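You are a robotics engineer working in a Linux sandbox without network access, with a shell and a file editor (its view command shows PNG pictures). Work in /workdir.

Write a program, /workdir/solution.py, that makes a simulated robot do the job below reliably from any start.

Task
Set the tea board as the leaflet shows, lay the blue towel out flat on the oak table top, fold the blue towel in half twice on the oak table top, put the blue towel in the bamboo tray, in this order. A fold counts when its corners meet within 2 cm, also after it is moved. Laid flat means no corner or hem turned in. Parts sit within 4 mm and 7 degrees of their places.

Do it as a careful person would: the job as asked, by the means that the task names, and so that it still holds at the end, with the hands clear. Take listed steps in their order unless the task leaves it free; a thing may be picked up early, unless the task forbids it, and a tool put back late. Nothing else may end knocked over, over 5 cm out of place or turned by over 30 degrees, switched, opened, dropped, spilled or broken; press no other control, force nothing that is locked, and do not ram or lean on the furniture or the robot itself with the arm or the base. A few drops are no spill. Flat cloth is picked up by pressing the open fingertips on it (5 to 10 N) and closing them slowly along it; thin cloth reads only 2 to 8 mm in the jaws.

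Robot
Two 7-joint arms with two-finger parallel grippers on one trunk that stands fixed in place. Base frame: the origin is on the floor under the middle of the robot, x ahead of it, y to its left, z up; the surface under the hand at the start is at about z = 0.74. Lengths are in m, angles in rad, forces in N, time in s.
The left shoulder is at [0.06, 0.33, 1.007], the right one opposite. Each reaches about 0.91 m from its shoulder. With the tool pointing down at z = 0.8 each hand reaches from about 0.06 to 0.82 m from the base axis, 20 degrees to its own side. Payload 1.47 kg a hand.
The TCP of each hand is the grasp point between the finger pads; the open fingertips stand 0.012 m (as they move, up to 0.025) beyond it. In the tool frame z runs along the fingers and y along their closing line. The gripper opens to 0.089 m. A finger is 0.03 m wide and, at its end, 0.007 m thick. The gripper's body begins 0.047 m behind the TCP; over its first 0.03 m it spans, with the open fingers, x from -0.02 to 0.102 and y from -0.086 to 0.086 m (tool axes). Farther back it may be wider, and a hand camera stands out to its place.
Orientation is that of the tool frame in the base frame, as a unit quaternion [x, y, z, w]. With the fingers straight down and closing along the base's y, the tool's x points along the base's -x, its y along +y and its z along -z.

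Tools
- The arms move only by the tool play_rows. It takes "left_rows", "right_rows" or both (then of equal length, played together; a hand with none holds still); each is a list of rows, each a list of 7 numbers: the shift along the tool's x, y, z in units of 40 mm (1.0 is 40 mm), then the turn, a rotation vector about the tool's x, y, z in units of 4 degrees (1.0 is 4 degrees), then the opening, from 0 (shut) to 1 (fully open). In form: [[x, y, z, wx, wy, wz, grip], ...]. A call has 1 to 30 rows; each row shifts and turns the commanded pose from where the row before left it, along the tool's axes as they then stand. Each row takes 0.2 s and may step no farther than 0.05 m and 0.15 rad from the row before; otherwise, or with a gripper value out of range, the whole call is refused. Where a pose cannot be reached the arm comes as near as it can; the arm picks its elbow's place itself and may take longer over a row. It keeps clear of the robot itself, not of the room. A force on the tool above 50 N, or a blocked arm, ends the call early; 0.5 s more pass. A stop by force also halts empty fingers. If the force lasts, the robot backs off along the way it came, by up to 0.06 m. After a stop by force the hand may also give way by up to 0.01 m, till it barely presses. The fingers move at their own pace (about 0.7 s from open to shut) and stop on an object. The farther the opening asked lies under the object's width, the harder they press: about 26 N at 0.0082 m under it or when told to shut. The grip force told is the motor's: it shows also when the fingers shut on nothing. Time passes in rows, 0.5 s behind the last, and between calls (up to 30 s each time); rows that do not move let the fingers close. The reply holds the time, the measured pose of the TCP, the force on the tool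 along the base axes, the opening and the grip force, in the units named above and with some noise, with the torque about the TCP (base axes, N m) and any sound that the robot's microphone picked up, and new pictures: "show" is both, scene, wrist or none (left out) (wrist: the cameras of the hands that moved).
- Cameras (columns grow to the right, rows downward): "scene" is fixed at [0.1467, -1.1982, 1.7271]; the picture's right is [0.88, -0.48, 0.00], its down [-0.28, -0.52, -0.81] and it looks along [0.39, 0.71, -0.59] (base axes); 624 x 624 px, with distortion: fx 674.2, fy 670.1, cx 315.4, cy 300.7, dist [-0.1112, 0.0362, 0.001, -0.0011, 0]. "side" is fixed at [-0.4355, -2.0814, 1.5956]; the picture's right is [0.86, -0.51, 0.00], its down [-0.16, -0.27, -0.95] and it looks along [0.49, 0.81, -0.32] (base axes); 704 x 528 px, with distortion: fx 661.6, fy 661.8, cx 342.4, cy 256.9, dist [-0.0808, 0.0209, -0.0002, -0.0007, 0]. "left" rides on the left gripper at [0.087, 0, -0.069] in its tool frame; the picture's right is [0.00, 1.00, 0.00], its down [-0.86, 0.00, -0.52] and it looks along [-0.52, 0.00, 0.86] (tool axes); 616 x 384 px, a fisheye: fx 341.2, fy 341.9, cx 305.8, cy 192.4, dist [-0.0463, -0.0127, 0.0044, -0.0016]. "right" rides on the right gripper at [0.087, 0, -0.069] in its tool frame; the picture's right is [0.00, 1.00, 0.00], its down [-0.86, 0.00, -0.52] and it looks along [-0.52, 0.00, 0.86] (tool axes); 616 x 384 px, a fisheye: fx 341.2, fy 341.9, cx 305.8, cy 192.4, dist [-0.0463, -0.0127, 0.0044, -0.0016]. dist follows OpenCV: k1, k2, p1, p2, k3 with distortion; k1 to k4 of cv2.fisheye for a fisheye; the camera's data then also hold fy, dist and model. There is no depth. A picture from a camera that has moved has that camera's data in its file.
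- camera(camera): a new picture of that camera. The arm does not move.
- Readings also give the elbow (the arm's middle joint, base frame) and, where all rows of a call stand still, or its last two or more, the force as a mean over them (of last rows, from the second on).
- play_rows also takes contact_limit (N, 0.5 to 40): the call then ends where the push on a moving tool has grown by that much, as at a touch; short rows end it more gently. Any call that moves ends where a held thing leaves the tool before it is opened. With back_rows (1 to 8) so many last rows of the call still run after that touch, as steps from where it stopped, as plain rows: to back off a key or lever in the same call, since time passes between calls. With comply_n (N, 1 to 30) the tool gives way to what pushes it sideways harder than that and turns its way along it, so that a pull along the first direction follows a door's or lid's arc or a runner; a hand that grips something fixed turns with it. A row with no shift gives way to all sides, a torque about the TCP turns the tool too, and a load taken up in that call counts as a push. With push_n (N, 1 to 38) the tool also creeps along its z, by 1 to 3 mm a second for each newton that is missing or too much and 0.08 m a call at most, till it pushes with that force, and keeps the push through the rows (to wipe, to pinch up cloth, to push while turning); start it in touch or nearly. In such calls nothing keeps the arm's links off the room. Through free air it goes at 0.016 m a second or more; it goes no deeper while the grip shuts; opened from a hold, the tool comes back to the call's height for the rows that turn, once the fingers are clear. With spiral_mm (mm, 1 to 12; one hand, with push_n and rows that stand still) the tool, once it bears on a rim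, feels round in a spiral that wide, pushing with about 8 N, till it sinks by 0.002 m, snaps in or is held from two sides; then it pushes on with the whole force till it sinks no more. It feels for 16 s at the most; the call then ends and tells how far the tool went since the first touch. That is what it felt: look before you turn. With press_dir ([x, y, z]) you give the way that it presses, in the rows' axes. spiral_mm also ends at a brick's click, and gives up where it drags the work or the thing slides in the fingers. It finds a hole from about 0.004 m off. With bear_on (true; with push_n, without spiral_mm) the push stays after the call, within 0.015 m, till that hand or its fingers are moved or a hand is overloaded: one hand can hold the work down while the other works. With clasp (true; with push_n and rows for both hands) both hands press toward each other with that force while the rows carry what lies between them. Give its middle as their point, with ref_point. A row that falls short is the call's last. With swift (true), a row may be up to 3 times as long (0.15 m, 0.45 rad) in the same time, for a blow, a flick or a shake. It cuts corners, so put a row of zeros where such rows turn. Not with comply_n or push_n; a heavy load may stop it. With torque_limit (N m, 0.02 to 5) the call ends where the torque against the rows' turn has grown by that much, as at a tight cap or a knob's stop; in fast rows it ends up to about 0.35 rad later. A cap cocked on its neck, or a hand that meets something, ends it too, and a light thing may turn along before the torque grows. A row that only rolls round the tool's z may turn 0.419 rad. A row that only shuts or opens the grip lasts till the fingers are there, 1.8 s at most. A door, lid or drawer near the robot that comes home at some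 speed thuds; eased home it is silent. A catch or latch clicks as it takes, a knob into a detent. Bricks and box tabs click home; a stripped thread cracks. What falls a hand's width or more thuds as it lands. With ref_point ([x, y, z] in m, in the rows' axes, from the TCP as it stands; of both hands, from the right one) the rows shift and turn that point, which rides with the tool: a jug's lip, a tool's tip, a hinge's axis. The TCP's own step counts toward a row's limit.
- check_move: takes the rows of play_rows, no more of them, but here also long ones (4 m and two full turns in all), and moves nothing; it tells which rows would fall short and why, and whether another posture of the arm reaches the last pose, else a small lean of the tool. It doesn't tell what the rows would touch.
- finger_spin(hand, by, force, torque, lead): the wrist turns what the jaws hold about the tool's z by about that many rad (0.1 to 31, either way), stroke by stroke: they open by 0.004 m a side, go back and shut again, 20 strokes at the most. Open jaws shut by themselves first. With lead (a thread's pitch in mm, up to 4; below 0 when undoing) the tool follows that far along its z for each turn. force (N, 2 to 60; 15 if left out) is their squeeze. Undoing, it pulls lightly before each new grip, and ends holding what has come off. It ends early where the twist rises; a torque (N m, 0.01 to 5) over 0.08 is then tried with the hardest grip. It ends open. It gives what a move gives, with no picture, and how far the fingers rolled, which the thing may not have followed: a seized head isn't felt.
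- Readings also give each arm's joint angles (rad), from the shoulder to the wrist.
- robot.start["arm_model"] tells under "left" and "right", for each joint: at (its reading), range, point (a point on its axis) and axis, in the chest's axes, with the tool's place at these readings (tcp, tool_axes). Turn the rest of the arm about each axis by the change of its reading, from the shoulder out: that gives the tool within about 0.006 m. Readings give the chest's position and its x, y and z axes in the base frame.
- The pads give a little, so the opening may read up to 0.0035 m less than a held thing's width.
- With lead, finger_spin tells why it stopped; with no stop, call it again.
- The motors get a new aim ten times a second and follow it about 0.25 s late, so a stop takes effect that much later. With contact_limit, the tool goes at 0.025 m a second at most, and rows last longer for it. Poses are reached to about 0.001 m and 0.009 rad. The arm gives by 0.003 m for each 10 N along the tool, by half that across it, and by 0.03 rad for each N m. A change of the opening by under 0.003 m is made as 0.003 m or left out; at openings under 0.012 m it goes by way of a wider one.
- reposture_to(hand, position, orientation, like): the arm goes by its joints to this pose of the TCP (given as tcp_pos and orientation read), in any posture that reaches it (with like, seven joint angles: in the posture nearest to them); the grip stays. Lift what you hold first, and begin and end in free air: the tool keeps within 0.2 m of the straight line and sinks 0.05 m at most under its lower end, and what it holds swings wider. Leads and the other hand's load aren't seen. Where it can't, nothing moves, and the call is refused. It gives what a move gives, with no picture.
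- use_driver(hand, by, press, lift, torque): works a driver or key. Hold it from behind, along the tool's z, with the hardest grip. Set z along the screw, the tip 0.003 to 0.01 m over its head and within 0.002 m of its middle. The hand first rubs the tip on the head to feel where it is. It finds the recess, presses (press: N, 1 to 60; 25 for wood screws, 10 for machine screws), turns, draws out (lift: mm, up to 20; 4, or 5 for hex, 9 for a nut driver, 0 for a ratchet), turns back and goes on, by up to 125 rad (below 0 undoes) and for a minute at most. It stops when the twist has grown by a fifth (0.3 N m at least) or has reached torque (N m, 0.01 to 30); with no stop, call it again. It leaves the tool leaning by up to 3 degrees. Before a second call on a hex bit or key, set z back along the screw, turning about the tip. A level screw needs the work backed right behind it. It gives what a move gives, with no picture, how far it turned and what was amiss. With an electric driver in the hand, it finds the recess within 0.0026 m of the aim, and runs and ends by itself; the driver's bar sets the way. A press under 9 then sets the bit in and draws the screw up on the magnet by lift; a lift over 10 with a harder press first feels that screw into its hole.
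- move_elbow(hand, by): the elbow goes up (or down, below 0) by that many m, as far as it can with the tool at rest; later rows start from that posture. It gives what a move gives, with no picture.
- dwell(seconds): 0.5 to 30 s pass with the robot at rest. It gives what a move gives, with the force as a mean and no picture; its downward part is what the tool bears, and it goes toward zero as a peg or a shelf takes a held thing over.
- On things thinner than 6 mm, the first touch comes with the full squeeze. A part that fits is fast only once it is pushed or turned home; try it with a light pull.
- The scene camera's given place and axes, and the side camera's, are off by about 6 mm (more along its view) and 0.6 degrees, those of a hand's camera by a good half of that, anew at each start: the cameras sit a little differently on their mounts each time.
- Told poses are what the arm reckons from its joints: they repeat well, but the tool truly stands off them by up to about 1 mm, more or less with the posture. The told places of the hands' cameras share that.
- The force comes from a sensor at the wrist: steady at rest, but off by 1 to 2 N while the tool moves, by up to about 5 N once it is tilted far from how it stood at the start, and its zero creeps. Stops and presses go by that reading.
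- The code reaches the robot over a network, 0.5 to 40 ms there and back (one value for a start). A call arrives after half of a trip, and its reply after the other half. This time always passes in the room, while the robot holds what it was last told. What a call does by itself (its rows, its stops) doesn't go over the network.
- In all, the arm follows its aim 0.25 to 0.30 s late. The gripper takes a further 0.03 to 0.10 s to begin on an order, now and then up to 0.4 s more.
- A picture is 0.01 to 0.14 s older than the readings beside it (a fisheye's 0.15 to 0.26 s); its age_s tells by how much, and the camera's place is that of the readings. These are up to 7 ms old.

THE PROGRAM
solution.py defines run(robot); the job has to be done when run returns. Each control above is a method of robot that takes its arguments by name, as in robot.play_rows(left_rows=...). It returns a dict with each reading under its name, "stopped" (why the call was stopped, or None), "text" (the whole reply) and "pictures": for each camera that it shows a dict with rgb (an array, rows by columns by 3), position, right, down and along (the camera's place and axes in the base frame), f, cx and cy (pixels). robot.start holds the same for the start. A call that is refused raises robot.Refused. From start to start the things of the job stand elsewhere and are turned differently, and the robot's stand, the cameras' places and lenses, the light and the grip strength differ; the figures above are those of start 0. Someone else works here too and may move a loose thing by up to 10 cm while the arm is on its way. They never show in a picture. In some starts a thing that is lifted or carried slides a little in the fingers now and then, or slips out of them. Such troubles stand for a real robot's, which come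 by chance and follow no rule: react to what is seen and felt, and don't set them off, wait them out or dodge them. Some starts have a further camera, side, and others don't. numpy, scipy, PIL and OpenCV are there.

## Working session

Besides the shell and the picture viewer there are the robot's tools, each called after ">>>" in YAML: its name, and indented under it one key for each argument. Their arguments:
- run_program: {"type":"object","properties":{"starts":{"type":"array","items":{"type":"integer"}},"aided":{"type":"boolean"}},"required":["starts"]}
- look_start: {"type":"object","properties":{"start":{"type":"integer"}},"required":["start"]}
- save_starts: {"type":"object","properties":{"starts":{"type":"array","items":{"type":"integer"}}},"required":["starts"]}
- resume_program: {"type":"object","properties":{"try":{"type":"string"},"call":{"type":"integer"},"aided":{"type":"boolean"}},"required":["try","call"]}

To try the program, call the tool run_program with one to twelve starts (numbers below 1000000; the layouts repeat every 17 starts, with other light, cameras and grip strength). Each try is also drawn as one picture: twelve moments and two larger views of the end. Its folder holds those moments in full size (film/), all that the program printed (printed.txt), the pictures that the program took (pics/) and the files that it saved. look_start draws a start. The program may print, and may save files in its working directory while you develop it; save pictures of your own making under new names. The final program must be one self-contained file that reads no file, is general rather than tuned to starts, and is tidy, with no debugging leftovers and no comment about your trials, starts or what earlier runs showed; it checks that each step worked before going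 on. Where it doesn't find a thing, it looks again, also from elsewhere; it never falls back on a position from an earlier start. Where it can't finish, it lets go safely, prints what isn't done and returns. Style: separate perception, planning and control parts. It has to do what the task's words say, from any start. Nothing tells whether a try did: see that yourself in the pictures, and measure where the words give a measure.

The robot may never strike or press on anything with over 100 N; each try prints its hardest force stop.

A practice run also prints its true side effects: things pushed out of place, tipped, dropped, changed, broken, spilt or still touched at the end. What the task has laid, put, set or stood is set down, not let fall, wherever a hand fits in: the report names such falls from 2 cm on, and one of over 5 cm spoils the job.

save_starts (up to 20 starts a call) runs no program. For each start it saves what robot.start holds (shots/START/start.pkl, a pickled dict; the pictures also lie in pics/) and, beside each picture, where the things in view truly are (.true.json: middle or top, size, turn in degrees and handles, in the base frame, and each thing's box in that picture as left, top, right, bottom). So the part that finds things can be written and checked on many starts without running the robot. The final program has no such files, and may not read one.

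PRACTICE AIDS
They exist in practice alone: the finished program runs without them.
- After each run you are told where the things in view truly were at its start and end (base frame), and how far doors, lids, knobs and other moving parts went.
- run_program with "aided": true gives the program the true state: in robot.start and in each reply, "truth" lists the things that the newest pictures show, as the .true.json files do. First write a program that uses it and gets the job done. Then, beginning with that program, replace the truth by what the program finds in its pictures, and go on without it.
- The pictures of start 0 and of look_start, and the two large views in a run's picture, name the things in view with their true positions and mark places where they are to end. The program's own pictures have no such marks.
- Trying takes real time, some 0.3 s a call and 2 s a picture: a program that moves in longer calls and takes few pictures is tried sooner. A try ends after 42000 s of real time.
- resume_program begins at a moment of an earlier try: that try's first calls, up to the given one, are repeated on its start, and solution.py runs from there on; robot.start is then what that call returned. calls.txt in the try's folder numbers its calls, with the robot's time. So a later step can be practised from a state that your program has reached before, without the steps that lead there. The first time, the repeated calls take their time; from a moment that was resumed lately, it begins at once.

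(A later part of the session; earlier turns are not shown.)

```bash
cd /workdir; python3 dev/folds.py 030; cat dev/exp20.py dev/wrap.py dev/folds.py
```

```text
== 833 VARIANT 0.042 0.075 
   flat  (606 -211 1) (314 -196 -8) (329 97 -3) (622 79 1) top10
   pinch True {'right': 0.0023, 'left': 0.0023} call 198
   TAKE True turn 0.06 merit 0.030 {'right': ([0.46, -0.177], 177, -1.62), 'left': ([0.474, 0.068], 178, 4.67)}
   hang T (389 -179 14) (369 -173 13) (376 119 13) (378 115 11) top158
   lay_down T (453 -176 1) (446 -172 2) (445 121 1) (448 120 1) top26
   FOLD1 True 8.1 call 209 misfit 3.1 sides [298 149 297 147] gaps [3 6 2 1] rag 4 (453 -176 1) (446 -172 2) (445 121 1) (448 120 1) top14
   pinch True {'left': 0.0065} call 214
   TAKE True turn 0.00 merit 0.030 {'left': ([0.575, -0.023], 90, 3.14)}
   shift_grip True {'left': 0.004} call 220
   hang T (419 -102 36) (413 -121 44) (419 -77 42) (422 -87 40) top187
   lay_down T (426 -32 6) (427 -32 15) (420 2 1) (426 -24 2) top42
   draw T (441 35 3) (440 39 5) (430 50 1) (441 39 1) top58
   FOLD2 True 19.3 call 229 misfit 8.0 sides [152 155 145 154] gaps [ 6 11  3  6] rag 9 (442 34 3) (440 39 6) (430 49 1) (441 38 1) top41
   scoop True {'left': 0.004} call 234
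   draw T (436 185 8) (434 190 11) (426 195 6) (436 188 6) top44
   STOWED False 14.3 call 239 misfit 10.2 sides [152 158 149 143] gaps [ 2 11  4  3] rag 8 (436 188 8) (434 193 11) (426 198 6) (436 190 6) top25
== 848 VARIANT 0.042 0.075 
   flat  (714 182 1) (720 -114 1) (427 -115 1) (423 178 1) top10
   pinch True {'right': 0.0024, 'left': 0.0024} call 253
   TAKE True turn -0.01 merit 0.030 {'right': ([0.573, -0.088], 0, -1.57), 'left': ([0.571, 0.157], 0, 4.71)}
   hang T (334 193 13) (332 -101 15) (331 -105 13) (334 188 12) top159
   lay_down T (407 192 1) (411 -103 7) (406 -105 8) (404 188 2) top27
   FOLD1 True 5.1 call 264 misfit 3.7 sides [299 149 297 149] gaps [6 2 2 0] rag 4 (407 192 1) (411 -103 7) (407 -105 8) (404 188 2) top11
   pinch True {'left': 0.004} call 270
   TAKE True turn 0.00 merit 0.030 {'left': ([0.536, 0.046], 90, 3.15)}
   shift_grip True {'left': 0.0048} call 276
   hang T (368 3 39) (362 -24 42) (353 -18 45) (363 7 46) top188
   lay_down T (368 69 4) (369 67 12) (366 66 14) (364 79 4) top42
   draw T (379 143 3) (379 142 9) (377 142 10) (375 152 3) top59
   FOLD2 True 13.2 call 285 misfit 8.7 sides [155 145 149 156] gaps [3 4 1 3] rag 3 (379 142 3) (380 141 10) (377 142 11) (375 151 3) top38
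   scoop True {'left': 0.0043} call 290
   draw T (378 291 9) (378 290 17) (376 291 18) (376 296 8) top46
   STOWED True 11.8 call 295 misfit 5.1 sides [153 146 152 146] gaps [3 4 1 1] rag 3 (378 294 10) (378 294 18) (376 296 18) (376 300 8) top21
== 851 VARIANT 0.022 0.062 
   flat  (706 -111 1) (421 -112 1) (417 177 1) (707 174 1) top11
   pinch True {'right': 0.0024, 'left': 0.0024} call 160
   TAKE True turn -0.01 merit 0.028 {'right': ([0.568, -0.085], 1, -1.56), 'left': ([0.566, 0.157], 1, 4.73)}
   hang T (341 -116 13) (333 -109 11) (336 177 13) (338 172 19) top159
   lay_down T (408 -116 1) (405 -109 2) (406 177 16) (421 175 15) top25
   FOLD1 True 15.3 call 171 misfit 2.6 sides [150 297 148 297] gaps [7 1 1 1] rag 4 (409 -116 1) (405 -109 2) (406 177 17) (421 175 15) top17
   pinch True {'left': 0.0075} call 176
   TAKE True turn 0.00 merit 0.030 {'left': ([0.535, 0.037], 90, 3.14)}
   shift_grip True {'left': 0.0044} call 182
   hang T (371 -70 30) (359 -80 43) (355 -39 44) (376 -49 39) top188
   lay_down T (385 4 4) (380 11 6) (355 38 4) (379 34 1) top40
   draw T (394 79 4) (389 86 7) (363 107 3) (387 106 1) top57
   FOLD2 False 42.5 call 191 misfit 16.1 sides [158 164 148 145] gaps [ 2 21  4  8] rag 16 (394 78 4) (389 86 7) (363 107 2) (387 106 1) top49
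== 866 VARIANT 0.022 0.062 
   flat  (719 -133 10) (430 -134 1) (430 157 1) (721 147 1) top11
   pinch True {'right': 0.0079, 'left': 0.0056} call 186
   TAKE True turn -0.01 merit 0.028 {'right': ([0.577, -0.109], 180, -1.57), 'left': ([0.573, 0.132], 180, 4.71)}
   hang T (353 -140 31) (326 -117 23) (336 153 12) (337 146 19) top160
   lay_down T (429 -144 1) (426 -139 5) (407 155 20) (420 145 15) top32
   FOLD1 False 16.9 call 197 misfit 10.4 sides [300 137 287 152] gaps [ 5 12  4  1] rag 9 (429 -144 1) (424 -138 5) (407 155 19) (420 145 15) top27
== 869 VARIANT 0.042 0.062 
   flat  (612 -134 1) (318 -118 1) (333 168 1) (622 159 1) top10
   pinch True {'right': 0.0024, 'left': 0.0077} call 164
   TAKE True turn 0.03 merit 0.028 {'right': ([0.466, -0.102], 177, -1.62), 'left': ([0.473, 0.14], 179, 4.7)}
   hang T (249 -136 12) (246 -124 12) (226 162 22) (245 159 27) top158
   lay_down T (305 -128 2) (303 -124 3) (317 168 1) (325 169 1) top26
   FOLD1 True 8.2 call 175 misfit 4.7 sides [147 299 148 293] gaps [ 5  1 12  7] rag 9 (305 -128 2) (303 -124 3) (317 167 1) (325 169 1) top21
   pinch True {'left': 0.0073} call 180
   TAKE True turn 0.00 merit 0.030 {'left': ([0.435, 0.018], 88, 3.1)}
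   shift_grip True {'left': 0.0038} call 186
   hang T (248 -67 42) (244 -68 49) (244 -33 56) (253 -43 47) top193
   lay_down T (256 26 1) (256 24 7) (257 67 1) (262 52 1) top37
   draw T (263 91 2) (265 92 4) (256 105 1) (263 96 1) top53
   FOLD2 True 15.3 call 195 misfit 9.4 sides [154 148 150 157] gaps [3 8 1 7] rag 6 (263 91 2) (265 92 4) (256 104 1) (263 95 1) top39
   scoop True {'left': 0.0046} call 201
   draw T (262 236 7) (263 238 10) (255 246 6) (261 240 6) top39
   STOWED True 12.8 call 206 misfit 3.8 sides [151 151 149 147] gaps [2 8 1 2] rag 6 (262 237 7) (263 240 10) (254 247 6) (261 241 6) top20
== 887 VARIANT 0.022 0.075 
   flat  (498 344 11) (501 59 2) (211 51 1) (212 347 1) top11
   pinch True {'right': 0.0024, 'left': 0.0024} call 159
   TAKE True turn -0.00 merit 0.030 {'right': ([0.356, 0.079], 2, -1.54), 'left': ([0.355, 0.323], -1, 4.7)}
   hang T (288 343 18) (288 55 13) (283 48 15) (276 344 16) top158
   lay_down T (341 347 1) (340 54 1) (336 49 1) (336 346 1) top26
   FOLD1 True 6.4 call 170 misfit 5.5 sides [297 149 301 149] gaps [5 3 2 0] rag 3 (341 347 1) (340 54 1) (336 49 1) (336 346 1) top13
   pinch True {'left': 0.0035} call 175
   TAKE True turn 0.00 merit 0.030 {'left': ([0.465, 0.2], 90, 3.14)}
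   shift_grip True {'left': 0.0035} call 181
   hang T (263 72 50) (291 73 26) (266 55 48) (260 89 50) top191
   lay_down T (263 182 7) (299 156 3) (277 167 4) (257 195 4) top54
   draw T (271 254 4) (308 233 3) (286 242 2) (264 266 4) top68
   FOLD2 False 55.0 call 190 misfit 27.7 sides [175 165 143 155] gaps [ 2 26  1  9] rag 16 (271 253 5) (308 232 3) (286 241 3) (264 265 4) top54
== 905 VARIANT 0.042 0.075 
   flat  (673 -63 6) (390 -70 14) (377 220 2) (668 233 2) top14
   pinch True {'right': 0.0024, 'left': 0.0024} call 287
   TAKE True turn -0.04 merit 0.029 {'right': ([0.533, -0.042], 3, -1.53), 'left': ([0.523, 0.203], 3, 4.77)}
   hang T (293 -75 16) (271 -42 19) (286 218 14) (287 221 15) top158
   lay_down T (360 -74 5) (363 -64 16) (358 220 13) (362 222 11) top26
   FOLD1 True 14.2 call 299 misfit 5.7 sides [299 142 290 145] gaps [2 7 1 1] rag 5 (360 -74 3) (361 -65 14) (358 220 13) (362 222 11) top15
   pinch True {'left': 0.0064} call 304
   TAKE True turn 0.00 merit 0.030 {'left': ([0.482, 0.076], 90, 3.13)}
   shift_grip True {'left': 0.004} call 310
   hang T (309 -17 42) (315 -40 48) (307 15 52) (309 1 44) top187
   lay_down T (313 73 6) (320 75 20) (307 98 1) (325 94 1) top40
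   draw T (331 141 7) (336 145 20) (321 163 1) (339 162 1) top54
   FOLD2 True 29.0 call 319 misfit 12.0 sides [159 149 144 151] gaps [ 5 11  1  6] rag 9 (331 141 7) (336 146 20) (321 162 1) (339 162 1) top35
   scoop True {'left': 0.0044} call 324
   draw T (324 291 16) (329 298 26) (315 304 6) (321 295 6) top40
   STOWED True 24.6 call 329 misfit 5.7 sides [153 152 149 143] gaps [2 8 3 3] rag 5 (324 294 16) (328 301 26) (315 307 6) (321 298 6) top26
== 923 VARIANT 0.022 0.062 
   flat  (510 -58 1) (229 -51 1) (222 238 1) (507 240 1) top14
   pinch True {'right': 0.0023, 'left': 0.0023} call 242
   TAKE True turn -0.00 merit 0.030 {'right': ([0.362, -0.031], -1, -1.58), 'left': ([0.362, 0.215], -1, 4.7)}
   hang T (257 -39 15) (261 -35 24) (260 257 17) (263 258 17) top160
   lay_down T (328 -38 7) (335 -35 6) (330 258 12) (333 259 12) top27
   FOLD1 True 7.7 call 253 misfit 4.9 sides [297 143 297 149] gaps [5 2 0 1] rag 6 (328 -38 7) (335 -35 6) (330 258 12) (334 259 13) top18
   pinch True {'left': 0.0075} call 258
   TAKE True turn 0.00 merit 0.030 {'left': ([0.452, 0.112], 90, 3.14)}
   shift_grip True {'left': 0.0044} call 264
   hang T (253 35 42) (260 28 52) (269 62 45) (268 43 36) top190
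   lay_down T (255 113 6) (265 119 6) (260 138 1) (267 114 1) top39
   draw T (268 184 8) (277 191 7) (271 206 1) (280 185 1) top50
   FOLD2 True 24.0 call 273 misfit 9.4 sides [157 152 138 148] gaps [19  6  5  3] rag 12 (268 183 7) (277 191 6) (271 206 1) (280 185 1) top49
   scoop True {'left': 0.0039} call 279
   draw T (256 342 15) (265 349 16) (263 351 6) (267 342 8) top42
   STOWED False 14.5 call 284 misfit 12.7 sides [160 155 141 144] gaps [11  6  9  3] rag 7 (256 342 15) (265 349 15) (263 351 6) (267 342 8) top28
== 923 VARIANT 0.022 0.062 
   flat  (611 -57 3) (321 -76 1) (301 217 1) (589 239 1) top10
   pinch True {'right': 0.0023, 'left': 0.0023} call 354
   TAKE True turn -0.06 merit 0.028 {'right': ([0.46, -0.041], 4, -1.5), 'left': ([0.446, 0.201], 5, 4.8)}
   hang T (259 -40 12) (255 -38 19) (265 255 15) (267 257 13) top159
   lay_down T (330 -41 1) (333 -40 4) (326 254 5) (328 255 5) top27
   FOLD1 True 4.4 call 365 misfit 3.0 sides [294 150 295 145] gaps [2 6 1 1] rag 5 (330 -41 1) (333 -40 4) (326 254 5) (328 255 5) top13
   pinch True {'left': 0.0075} call 370
   TAKE True turn 0.00 merit 0.030 {'left': ([0.454, 0.109], 91, 3.16)}
   shift_grip True {'left': 0.0075} call 376
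   hang T (247 19 44) (252 11 49) (235 50 58) (245 45 47) top185
   lay_down T (246 115 5) (254 115 7) (234 141 4) (243 124 1) top26
   draw T (258 188 4) (265 189 6) (244 212 4) (254 196 1) top45
   FOLD2 False 32.0 call 385 misfit 21.8 sides [144 159 126 149] gaps [ 3 13  2  5] rag 9 (258 188 5) (266 189 7) (244 212 4) (254 195 1) top43
== 961 VARIANT 0.022 0.075 
   flat  (572 244 1) (551 -48 1) (260 -33 1) (288 260 2) top13
   pinch True {'right': 0.0024, 'left': 0.0024} call 218
   TAKE True turn 0.06 merit 0.030 {'right': ([0.407, -0.018], 177, -1.63), 'left': ([0.423, 0.227], 177, 4.65)}
   hang T (295 260 14) (293 -32 15) (291 -39 13) (294 258 19) top160
   lay_down T (357 259 2) (364 -34 14) (355 -37 14) (360 258 3) top27
   FOLD1 True 9.5 call 229 misfit 4.6 sides [149 296 148 300] gaps [3 0 1 4] rag 4 (357 259 2) (364 -34 13) (355 -37 14) (360 258 3) top17
   pinch True {'left': 0.0041} call 234
   TAKE True turn 0.00 merit 0.030 {'left': ([0.484, 0.11], 89, 3.13)}
   shift_grip True {'left': 0.0032} call 240
   hang T (298 78 54) (299 36 56) (296 36 56) (323 73 51) top193
   lay_down T (317 137 1) (311 126 13) (309 120 13) (358 157 1) top39
   draw T (296 209 1) (312 201 5) (310 195 5) (364 224 1) top53
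   FOLD2 True 69.9 call 249 misfit 12.5 sides [157 149 140 160] gaps [15  3 10 16] rag 12 (296 208 1) (312 200 4) (310 195 4) (364 224 1) top50
   scoop True {'left': 0.0032} call 254
   draw T (310 355 6) (303 356 11) (303 353 13) (354 358 6) top47
   STOWED False 52.5 call 259 misfit 18.4 sides [146 148 144 166] gaps [ 6  7  2 22] rag 15 (310 355 6) (303 356 10) (302 354 12) (354 358 6) top36
== 999 VARIANT 0.022 0.062 
   flat  (731 132 12) (726 -156 3) (437 -156 1) (447 131 15) top15
   pinch True {'right': 0.0023, 'left': 0.0057} call 160
   TAKE True turn -0.02 merit 0.029 {'right': ([0.587, -0.133], -179, -1.56), 'left': ([0.582, 0.112], -180, 4.71)}
   hang T (392 148 13) (376 -146 15) (374 -145 10) (374 143 16) top158
   lay_down T (451 147 5) (447 -145 5) (444 -147 6) (450 141 16) top26
   FOLD1 True 12.5 call 171 misfit 6.7 sides [289 150 302 149] gaps [6 1 3 2] rag 5 (451 147 5) (447 -145 5) (444 -147 6) (451 141 16) top16
   pinch True {'left': 0.0057} call 176
   TAKE True turn 0.00 merit 0.030 {'left': ([0.577, -0.0], 90, 3.14)}
   shift_grip True {'left': 0.0044} call 182
   hang T (410 -40 39) (409 -60 39) (397 -53 50) (410 -31 49) top192
   lay_down T (409 34 1) (421 18 6) (403 22 3) (413 64 2) top41
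   draw T (420 96 1) (431 89 9) (413 93 5) (420 121 2) top57
   FOLD2 True 35.7 call 191 misfit 11.1 sides [159 144 153 150] gaps [14  5  3  4] rag 11 (420 95 1) (431 88 10) (413 92 5) (420 121 2) top46
   scoop True {'left': 0.004} call 196
   draw T (414 245 17) (411 247 26) (404 253 26) (416 252 14) top50
   STOWED False 15.7 call 201 misfit 5.9 sides [149 151 153 145] gaps [6 7 5 2] rag 4 (415 247 16) (411 249 25) (405 256 24) (417 254 14) top30
BUDGET = 5400
def run(robot):
    spy = Spy(robot); st = Station(spy); spy.station = st
    tea = TeaSet(st); mock = 'mock' in os.getcwd()
    try:
        if mock: MOCK_TEA(tea)
        else: tea.run()
        print('RESULT', tea_errors(spy.truth), 'real', time.time() - T0)
        spy.cloth = True
        towel = Towel(st, tea); watch(towel, spy); H = towel.hands
        k = START // 17; S = {'n': 0}
        INSETS[:] = [[(0.022, 1.0), (0.036, 0.7), (0.052, 0.4)], [(0.042, 1.0), (0.032, 0.7), (0.022, 0.4)]][k % 2]
        SECOND[0] = [0.075, 0.062][k // 2 % 2]
        print('VARIANT', INSETS[0][0], SECOND[0])
        look, lay_anew = towel.look, towel.lay_anew
        def limited(*a):
            if time.time() - T0 > BUDGET + 900 * (towel.stage in ('1', '2', '3')): raise Unfinished('time')
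            return look(*a)
        towel.look = limited
        def anew(*a):
            S['n'] += 1; print('LAY', S['n'], 'v'); towel.stage = 's' if towel.cloth.area > 0.55 * SIDE ** 2 else ''
            r = lay_anew(*a); towel.stage = ''
            return r
        towel.lay_anew = anew
        def seen(tag):
            print('    ' + tag, towel_text(spy))
            if towel.stage and tag != 'flat': [snap(st, h, 's' + tag) for h in H.hands]
        H.seen = seen
        def after(name, tag):
            f = getattr(H, name)
            def g(*a, **kw):
                r = f(*a, **kw)
                if towel.stage in ('1', '2'): [snap(st, h, towel.stage + tag) for h in H.hands]
                return r
            setattr(H, name, g)
        towel.stage = ''
        after('pinch', 'pinched'); after('shift_grip', 'shifted'); after('lay_down', 'laid')
        def step(name, stage, tag, size):
            f = getattr(towel, name)
            def g():
                if stage == '1': print('SPREAD call', spy.n, towel_text(spy))
                towel.stage = stage; ok = f(); towel.stage = ''
                print(tag, ok, worst(spy, stage == '1'), 'call', spy.n, 'misfit %.1f' % (1000 * towel.cloth.misfit(size, SIDE / 2)), towel_text(spy))
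                return ok
            setattr(towel, name, g)
        step('fold_once', '1', 'FOLD1', SIDE); step('fold_again', '2', 'FOLD2', SIDE / 2); step('stow', '3', 'STOWED', SIDE / 2)
        while True:
            towel.run(); print('DONE real', time.time() - T0)
            if mock or time.time() - T0 > BUDGET - 1500: break
            towel.loosen()
    except Exception as e:
        print(traceback.format_exc() if not isinstance(e, Unfinished) else ''); print('FAILED', repr(e))
    print('real', time.time() - T0)

import os, time, json, pickle, glob as _glob, traceback, builtins
T0 = time.time()
START = int(os.getcwd().split('start')[-1].split('_')[0]) if 'start' in os.getcwd() else -1
np.set_printoptions(suppress=True, precision=4, linewidth=200)
def print(*a):
    with open('log.txt', 'a') as f: builtins.print(*a, file=f)
class Spy:
    def __init__(s, robot):
        s.r = robot; s.start = robot.start; s.Refused = robot.Refused; s.n = 0; s.last = robot.start; s.truth = robot.start.get('truth'); s.station = None; s.cloth = False
    def __getattr__(s, name):
        def call(**kw):
            s.n += 1
            r = getattr(s.r, name)(**kw)
            if r.get('truth'): s.truth = r['truth']
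            who = [f.name for f in traceback.extract_stack()[:-1] if f.name not in ('call', 'play', 'move', 'go', '<module>', 'run', '<listcomp>')][-3:]
            if name == 'camera' and kw['camera'] in ('scene', 'side'):
                pass
            elif name == 'camera':
                f = sorted(_glob.glob('pics/*.png'))[-1]
                h = kw['camera']
                json.dump({'opening': s.last.get(h + '_opening'), 'tcp': s.last.get(h + '_tcp_pos'), 'quat': s.last.get(h + '_orientation'), 'truth': r.get('truth'), 'who': who, 'call': s.n,
                           'mount': list(s.station.mounts[h]) if s.station and h in s.station.mounts else None, 'z': s.station.z if s.station else 0.74}, open(f[:-4] + '.meta', 'w'))
                with open('trace.txt', 'a') as o: o.write('%d camera %s %s\n' % (s.n, f, '/'.join(who)))
            elif 'time' in r:
                s.last = r
                line = '%d t=%.1f real=%.0f %s %s' % (s.n, r['time'], time.time() - T0, '/'.join(who), (r['stopped'] or '')[:110])
                for h in ('left', 'right'):
                    if h + '_rows' in kw or kw.get('hand') == h:
                        line += ' | %s %s F%s op%.4f M%s ff%.0f q %s' % (h[0], r[h + '_tcp_pos'], r[h + '_force'], r[h + '_opening'], r[h + '_moment'], r[h + '_finger_force'], ' '.join('%.1f' % q for q in r[h + '_joint angles']))
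                extra = [l for l in r['text'].split('\n') if not l.startswith(('left_', 'right_', 'chest', 'time', 'left joints', 'right joints', 'stopped'))]
                if extra and name != 'move_elbow': line += ' !! ' + ' '.join(extra)[:200]
                t = s.towel()
                if t and s.cloth: line += '\n        towel %s open %.2f top %.3f' % (t['own_corners'], t['lies_open'], t['top_z'])
                with open('trace.txt', 'a') as o: o.write(line + '\n')
            return r
        return call
    def towel(s):
        for t in s.truth or []:
            if 'towel' in t['name']: return t
def tea_errors(truth):
    get = lambda n: [t for t in truth if t['name'] == n]
    if not get('tea board'): return 'no board'
    b = get('tea board')[0]; B = Board(at(b['centre'][:2], 0.74), math.radians(b['yaw'])); out = []
    for n in ('clay teapot', 'tea infuser', 'teapot lid'):
        for t in get(n): out.append('%s %.1f z%.3f t%s' % (n[-3:], 1000 * norm(np.array(t['centre'][:2]) - B.point(POT_SEAT)[:2]), t['foot_top_z'][0], t['tilt']) + (' yaw%d' % np.degrees(wrap(math.radians(t['yaw'] - b['yaw']))) if 'clay' in n else ''))
    for t in get('tea cup'): out.append('cup %.1f z%.3f t%s' % (1000 * min(norm(np.array(t['centre'][:2]) - B.point(s)[:2]) for s in CUP_SEATS), t['foot_top_z'][0], t['tilt']))
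    return ' | '.join(out)
def save_state(towel, spy):
    st, tea = towel.station, towel.tea
    os.makedirs('state', exist_ok=True)
    pickle.dump({'mounts': st.mounts, 'top': st.table.top, 'seen': st.table.seen, 'oak': st.table.oak, 'other': st.table.other, 'spine': towel.spine, 'yaw': dict(st.arms.yaw), 'grip': dict(st.arms.grip), 'board': (tea.board.middle, tea.board.yaw),
                 'placed': [(t.kind.name, t.foot, t.spout) for t in tea.placed], 'tray': towel.tray and (towel.tray.middle, towel.tray.yaw), 'place': towel.place,
                 'last': {k: v for k, v in spy.last.items() if k not in ('pictures', 'truth')}}, open('state/%d.pkl' % spy.n, 'wb'))
def load_state(path, spy):
    d = pickle.load(open(path, 'rb')); spy.start = spy.last = {**d['last'], **{k: v for k, v in spy.start.items() if k != 'stopped'}}
    st = Station(spy); spy.station = st; tea = TeaSet(st)
    st.mounts = d['mounts']; st.table.top, st.table.seen = d['top'], d['seen']; st.arms.yaw, st.arms.grip = d['yaw'], d['grip']
    tea.board = Board(*d['board']); tea.placed = [Thing({k.name: k for k in (POT, INFUSER, LID, CUP)}[n], f, 1.0, s) for n, f, s in d['placed']]
    towel = Towel(st, tea); towel.tray = d['tray'] and Tray(*d['tray']); towel.place = d['place']
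    st.table.oak, st.table.other = d.get('oak', d['top'] * 1.0), d.get('other', (d['seen'] & ~d['top']) * 1.0); towel.spine = d.get('spine', 0.0)
    return st, tea, towel
def towel_text(spy):
    t = spy.towel()
    if not t: return 'no truth'
    C = np.array(t['own_corners']); d = lambda i, j: 1000 * norm(C[i] - C[j])
    return 'open %.2f top %.3f  d01 %.0f d12 %.0f d23 %.0f d30 %.0f d02 %.0f d13 %.0f %s' % (t['lies_open'], t['top_z'], d(0, 1), d(1, 2), d(2, 3), d(3, 0), d(0, 2), d(1, 3), C.round(3).tolist())
def snap(st, hand, tag):
    st.view(hand); print('   SNAP', tag, sorted(_glob.glob('pics/*.png'))[-1], st.arms.opening(hand), towel_text(st.robot))
def watch(towel, spy):
    look, take, H = towel.look, towel.take, towel.hands
    def looked(*a):
        look(*a); c = towel.cloth; save_state(towel, spy); F = c.frame
        print('LOOK call %d t %.0f real %.0f area %.2f whole %d open %d flat %d %s |' % (spy.n, spy.last['time'], time.time() - T0, c.area / SIDE ** 2, c.whole, c.is_open(), c.is_flat(),
              'sides %s gaps %s rag %.0f' % (np.round(F.sides * 1000).astype(int), np.round(F.gaps * 1000).astype(int), F.ragged * 1000) if F else ''), towel_text(spy))
    def taken(grasp):
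        text = {h: (k.point.round(3).tolist(), round(math.degrees(k.way)), round(float(grasp.yaws[h]), 2)) for h, k in grasp.holds.items()}
        ok = take(grasp)
        print('  TAKE', ok, 'turn %.2f merit %.3f' % (grasp.turn, grasp.merit), text)
        return ok
    def logged(obj, name, text):
        f = getattr(obj, name)
        def g(*a, **kw):
            r = f(*a, **kw); print('   ', name, r, text(*a)); return r
        setattr(obj, name, g)
    towel.look, towel.take = looked, taken
    ops = lambda *a: '%s call %d' % ({h: towel.arms.opening(h) for h in H.hands}, spy.n)
    logged(H, 'smooth', lambda g: '%s %s' % ({h: (k.point.round(3).tolist(), round(math.degrees(k.way))) for h, k in g.holds.items()}, towel_text(spy)))
    logged(H, 'hang', lambda lay, *a: 'lay %s way %d merit %.3f %s' % (lay.middle.round(3), math.degrees(lay.way), lay.merit, towel_text(spy)))
    logged(H, 'lay_down', lambda *a: towel_text(spy))
    logged(H, 'draw', lambda *a: towel_text(spy))
    for name in ('pinch', 'shift_grip', 'scoop'): logged(H, name, ops)
    logged(towel, 'still_there', lambda *a: '')
def worst(spy, pairs=False):
    t = spy.towel()
    if not t: return -1
    C = np.array(t['own_corners']); D = 1000 * np.linalg.norm(C[:, None] - C, axis=-1)
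    return round(min(max(D[0, 1], D[2, 3]), max(D[1, 2], D[0, 3])) if pairs else D.max(), 1)
def close_up(towel, point, tag, distance=0.14, tilt=-0.35, out=None):
    """dev: the right (or left) camera looks at a point from the side that out names"""
    st = towel.station; best = None
    for hand in SHOULDER:
        for turn in (0, 0.4, -0.4, 0.8, -0.8):
            for k in (-1, 0, 1):
                yaw = wrap(out + math.pi + turn) + 2 * math.pi * k
                pose = looking_at(at(point, towel.z + 0.005), distance, yaw, tilt)
                if allowed_yaw(hand, pose.p, yaw) == yaw and 0.3 < arm_stretch(hand, pose) < 0.62 and hand_room(pose, MAX_OPENING, towel.around.clutter) > 0.008:
                    cost = abs(turn) + 0.3 * (hand == 'left') + 0.02 * abs(yaw - st.arms.pose(hand).yaw)
                    if best is None or cost < best[0]: best = (cost, hand, pose)
    if best is None: return print('   no close-up', tag)
    _, hand, pose = best
    st.travel({hand: pose, OTHER[hand]: st.home(OTHER[hand], 0.22)}, {hand: MAX_OPENING}, rest=2, ceiling=0.15); snap(st, hand, tag)
"""numbers of the folds: folds.py RUN"""
import sys, glob, re, numpy as np
for r in sorted(glob.glob('/workdir/runs/%s_start*' % sys.argv[1]), key=lambda r: int(r.split('start')[1])):
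    on = False
    for l in open(r + '/log.txt'):
        C = np.array(eval(l[l.rindex('[['):])) * 1000 - [0, 0, 740] if ']]' in l and 'd01' in l else None
        c = lambda: ' '.join('(%d %d %d)' % tuple(np.round(p)) for p in C) + ' top%d' % round(float(l.split('top ')[1].split()[0]) * 1000 - 740) if C is not None else ''
        if l.startswith('VARIANT'): v = l.strip(); on = False
        if l.startswith('SPREAD'): on = True; print('==', r.split('start')[1], v, '\n   flat ', c())
        if not on: continue
        if l.startswith(('    pinch', '    shift', '    scoop')): print('  ', l.strip()[:70])
        if l.startswith('  TAKE'): print('  ', l.strip()[:150])
        if l.startswith(('    hang', '    lay_down', '    draw')): print('  ', l.split()[0], l.split()[1][0], c())
        if l.startswith('LOOK'): sides = re.search(r'sides.*rag \d+', l)
        if l.startswith(('FOLD', 'STOW')):
            print('  ', ' '.join(l.split()[:7]), sides and sides.group(0), c())
            if l.startswith('STOW') or 'False' in l: on = False
```

```bash
cd /workdir; cat dev/mont.py dev/held.py; grep -h "SNAP 2" runs/030_start{833,848,851,869,887,905,923,961,999}/log.txt | cut -c1-60; ls runs/030_start833 runs/030_start833/film
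```

```text
import cv2,numpy as np,sys
def mont(paths,out,cols=3,w=616,h=384):
    ims=[]
    for p in paths:
        i=cv2.imread(p) if isinstance(p,str) else p
        s=min(w/i.shape[1],h/i.shape[0]); i=cv2.resize(i,None,fx=s,fy=s,interpolation=cv2.INTER_CUBIC if s>1 else cv2.INTER_AREA)
        c=np.zeros((h,w,3),np.uint8); c[:i.shape[0],:i.shape[1]]=i[:h,:w]
        if isinstance(p,str): cv2.putText(c,p.split('/')[-1][:-4],(4,14),0,0.5,(0,255,255),1)
        ims.append(c)
    while len(ims)%cols: ims.append(np.zeros_like(ims[0]))
    cv2.imwrite(out,np.vstack([np.hstack(ims[i:i+cols]) for i in range(0,len(ims),cols)]))
if __name__=='__main__':
    mont(sys.argv[4:],'/tmp/a.png',int(sys.argv[1]),int(sys.argv[2]),int(sys.argv[3]))
"""held.py RUN : for lays that start from an open towel, how far the held and the trailing corners end from their places"""
exec(open('/workdir/dev/lib.py').read())
import re
rows = []
for run in sorted(glob.glob('/workdir/runs/%s_start*' % sys.argv[1])):
    name = run.split('/')[-1]; text = open(run + '/log.txt').read(); parts = text.split('\nLAY ')
    C = lambda l: np.array(eval(l[l.rindex('[['):]))
    prev = None
    for part in parts:
        L = part.split('\n'); looks = [l for l in L if l.startswith('LOOK') and 'd01' in l]
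        take = [l for l in L if 'TAKE True' in l]; hang = [l for l in L if ' hang True' in l]; df = [l for l in L if 'draw_flat True' in l or 'put_down' in l]
        if prev is not None and take and hang and looks and take[0].count("': (") == 2 and float(looks[0].split('| open ')[1].split()[0]) > 0.8:
            P = [np.array(eval(p)) for p in re.findall(r"\((\[.*?\]), -?\d+", take[0])]; a, b = C(prev), C(looks[0])
            held = [int(np.linalg.norm(a[:, :2] - p, axis=1).argmin()) for p in P]
            way = heading(math.radians(float(hang[0].split('way ')[1].split()[0]))); rest = [i for i in range(4) if i not in held]
            if len(rest) == 2:
                back = (b[rest, :2] @ way).min()
                ops = re.findall(r"0\.\d+", [l for l in L if ' pinch ' in l][0])
                ln = [1000 * min(norm(b[h] - b[r]) for r in rest if (h - r) % 2) if any((h - r) % 2 for r in rest) else 0 for h in held]
                rows.append((L[0].split(' ', 1)[1], name[4:], L[0].split()[0], 'before %.2f' % float(prev.split('| open ')[1].split()[0]), 'after', looks[0].split('| open ')[1][:14], 'held', held, 'ops', ops, 'len', np.round(ln).astype(int).tolist(), 'z', np.round(b[held, 2] * 1000 - 740).astype(int).tolist(), 'hem %d %d' % (1000 * norm(b[held[0]] - b[held[1]]), 1000 * norm(b[rest[0]] - b[rest[1]]))))
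        if looks: prev = looks[-1]
for r in sorted(rows): print(*r)
   SNAP 2pinched pics/251_left.png 0.0065 open 0.44 top 0.77
   SNAP 2shifted pics/258_left.png 0.004 open 0.40 top 0.786
   SNAP 2laid pics/261_left.png 0.0036 open 0.24 top 0.782  
   SNAP 2pinched pics/311_left.png 0.004 open 0.44 top 0.770
   SNAP 2shifted pics/318_left.png 0.0048 open 0.41 top 0.78
   SNAP 2laid pics/321_left.png 0.0043 open 0.25 top 0.782  
   SNAP 2pinched pics/211_left.png 0.0075 open 0.44 top 0.77
   SNAP 2shifted pics/217_left.png 0.0044 open 0.41 top 0.77
   SNAP 2laid pics/221_left.png 0.0041 open 0.25 top 0.780  
   SNAP 2pinched pics/215_left.png 0.0073 open 0.43 top 0.77
   SNAP 2shifted pics/222_left.png 0.0038 open 0.40 top 0.77
   SNAP 2laid pics/225_left.png 0.0038 open 0.24 top 0.777  
   SNAP 2pinched pics/210_left.png 0.0035 open 0.44 top 0.77
   SNAP 2shifted pics/217_left.png 0.0035 open 0.40 top 0.78
   SNAP 2laid pics/220_left.png 0.0035 open 0.25 top 0.794  
   SNAP 2pinched pics/348_left.png 0.0064 open 0.43 top 0.77
   SNAP 2shifted pics/354_left.png 0.004 open 0.40 top 0.783
   SNAP 2laid pics/357_left.png 0.004 open 0.24 top 0.780  d
   SNAP 2pinched pics/299_left.png 0.0075 open 0.44 top 0.76
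   SNAP 2shifted pics/306_left.png 0.0044 open 0.40 top 0.77
   SNAP 2laid pics/309_left.png 0.0039 open 0.24 top 0.779  
   SNAP 2pinched pics/418_left.png 0.0075 open 0.44 top 0.76
   SNAP 2shifted pics/424_left.png 0.0075 open 0.42 top 0.76
   SNAP 2laid pics/428_left.png 0.0073 open 0.23 top 0.766  
   SNAP 2pinched pics/273_left.png 0.0041 open 0.43 top 0.77
   SNAP 2shifted pics/279_left.png 0.0032 open 0.41 top 0.78
   SNAP 2laid pics/283_left.png 0.0032 open 0.24 top 0.779  
   SNAP 2pinched pics/210_left.png 0.0057 open 0.44 top 0.77
   SNAP 2shifted pics/217_left.png 0.0044 open 0.41 top 0.77
   SNAP 2laid pics/221_left.png 0.004 open 0.24 top 0.781  d
runs/030_start833:
calls.txt
film
film.png
log.txt
pics
printed.txt
solution.py
state
trace.txt

runs/030_start833/film:
00_0s.png
01_34s.png
02_78s.png
03_100s.png
04_127s.png
05_164s.png
06_238s.png
07_313s.png
08_402s.png
09_504s.png
10_692s.png
11_797s.png
```

```bash
cd /workdir/runs; python3 ../dev/mont.py 3 616 384 030_start848/pics/{311,318,321}_left.png 030_start887/pics/{210,217,220}_left.png 030_start961/pics/{273,279,283}_left.png 030_start851/pics/{211,217,221}_left.png
```

```text
(no output)
```

View /tmp/a.png

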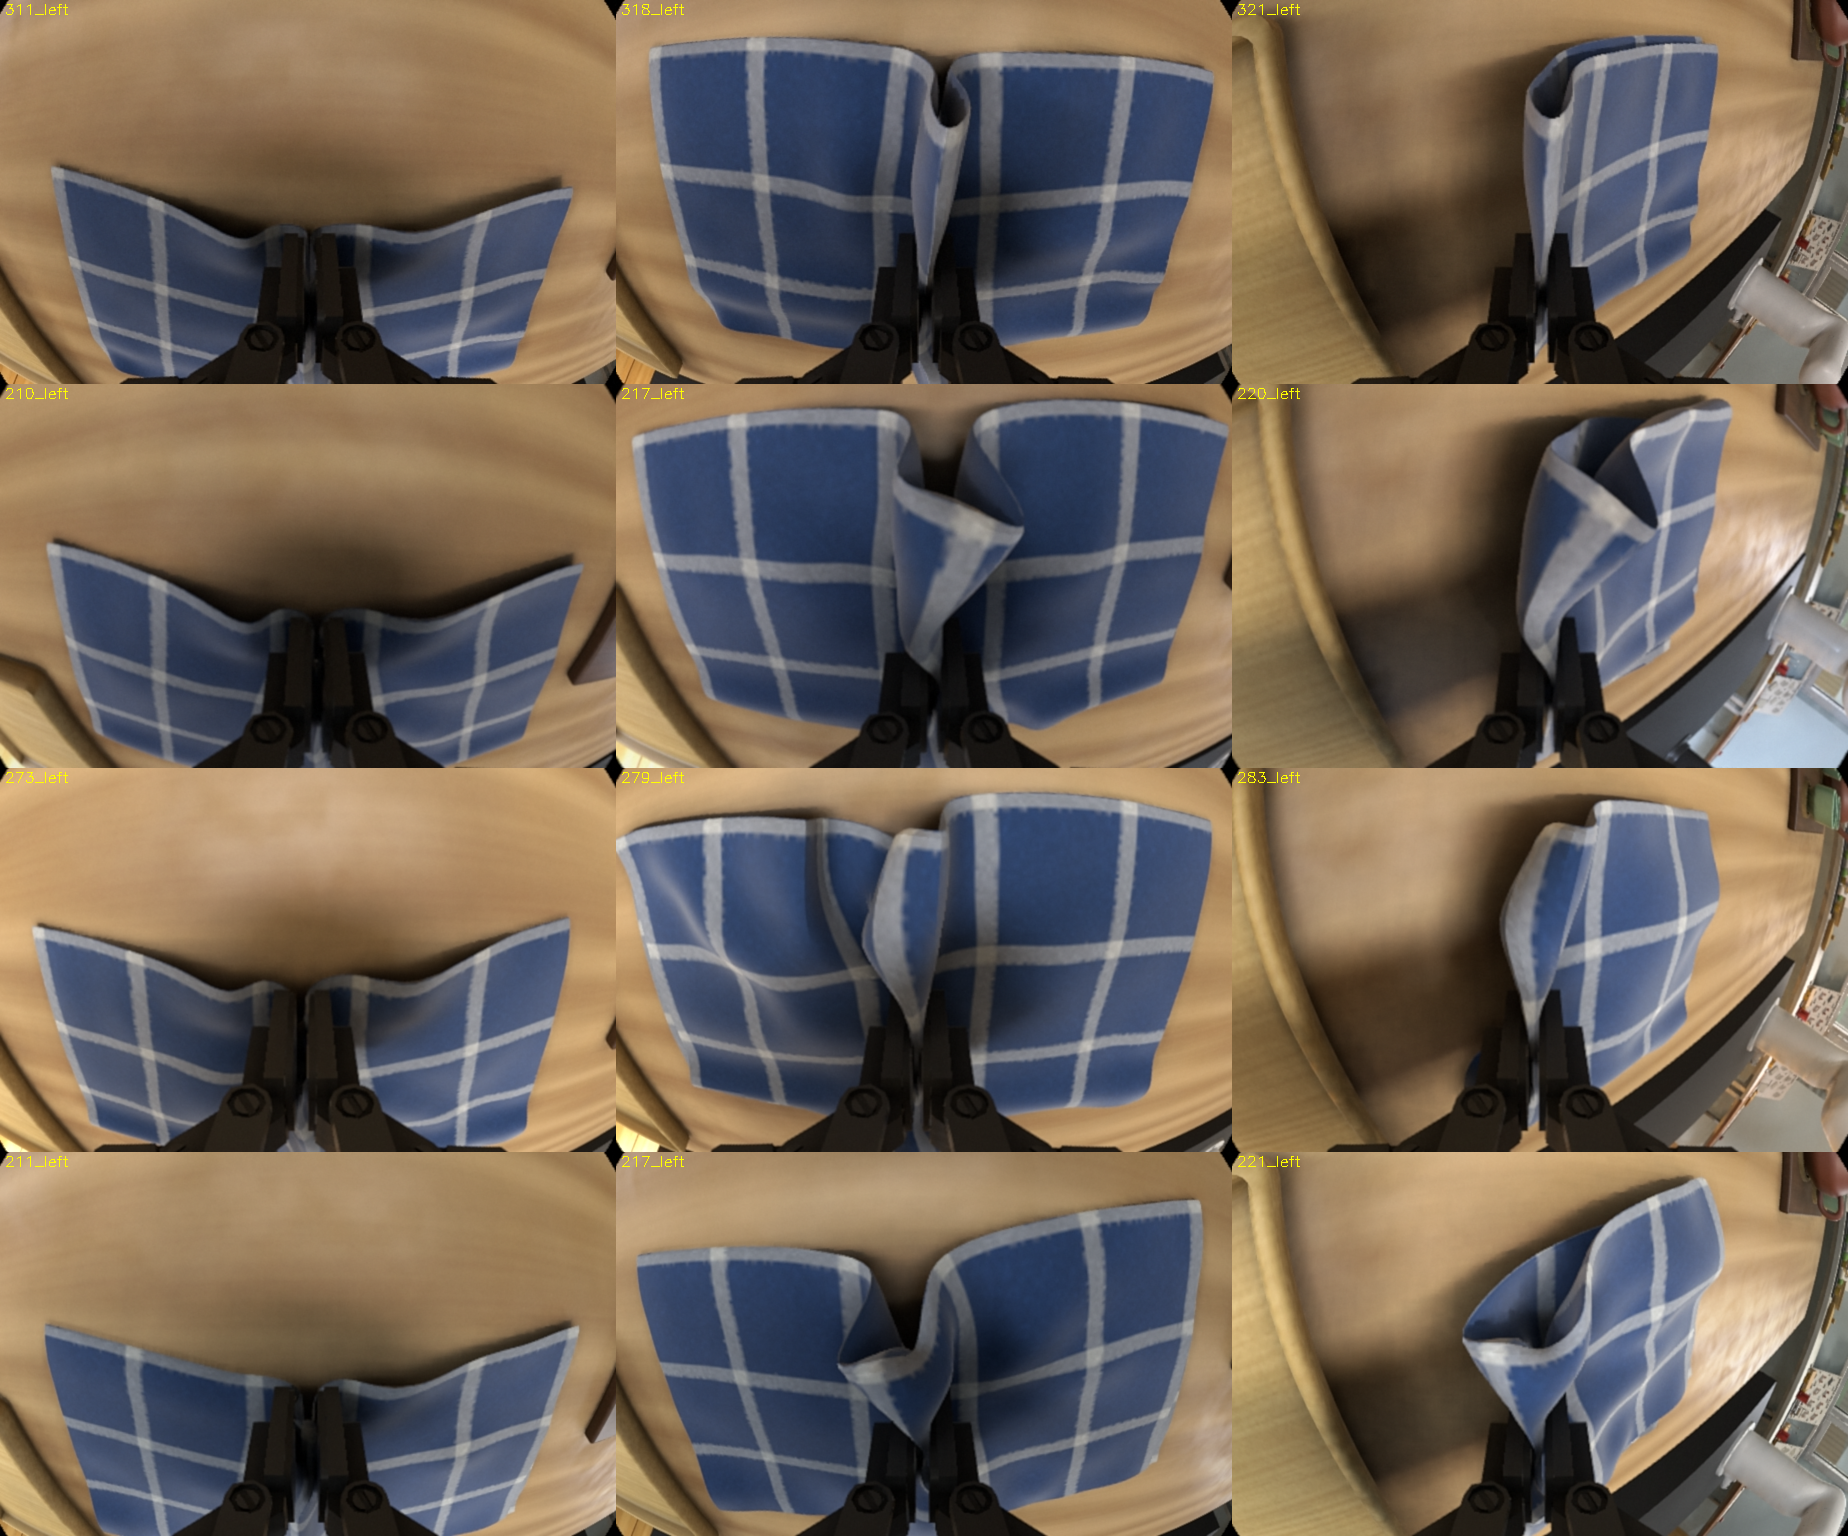

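```bash
cd /workdir/runs; python3 ../dev/mont.py 3 616 384 030_start833/pics/{251,258,261}_left.png 030_start869/pics/{215,222,225}_left.png 030_start905/pics/{348,354,357}_left.png 030_start923/pics/{299,306,309}_left.png 030_start999/pics/{210,217,221}_left.png
```

```text
(no output)
```

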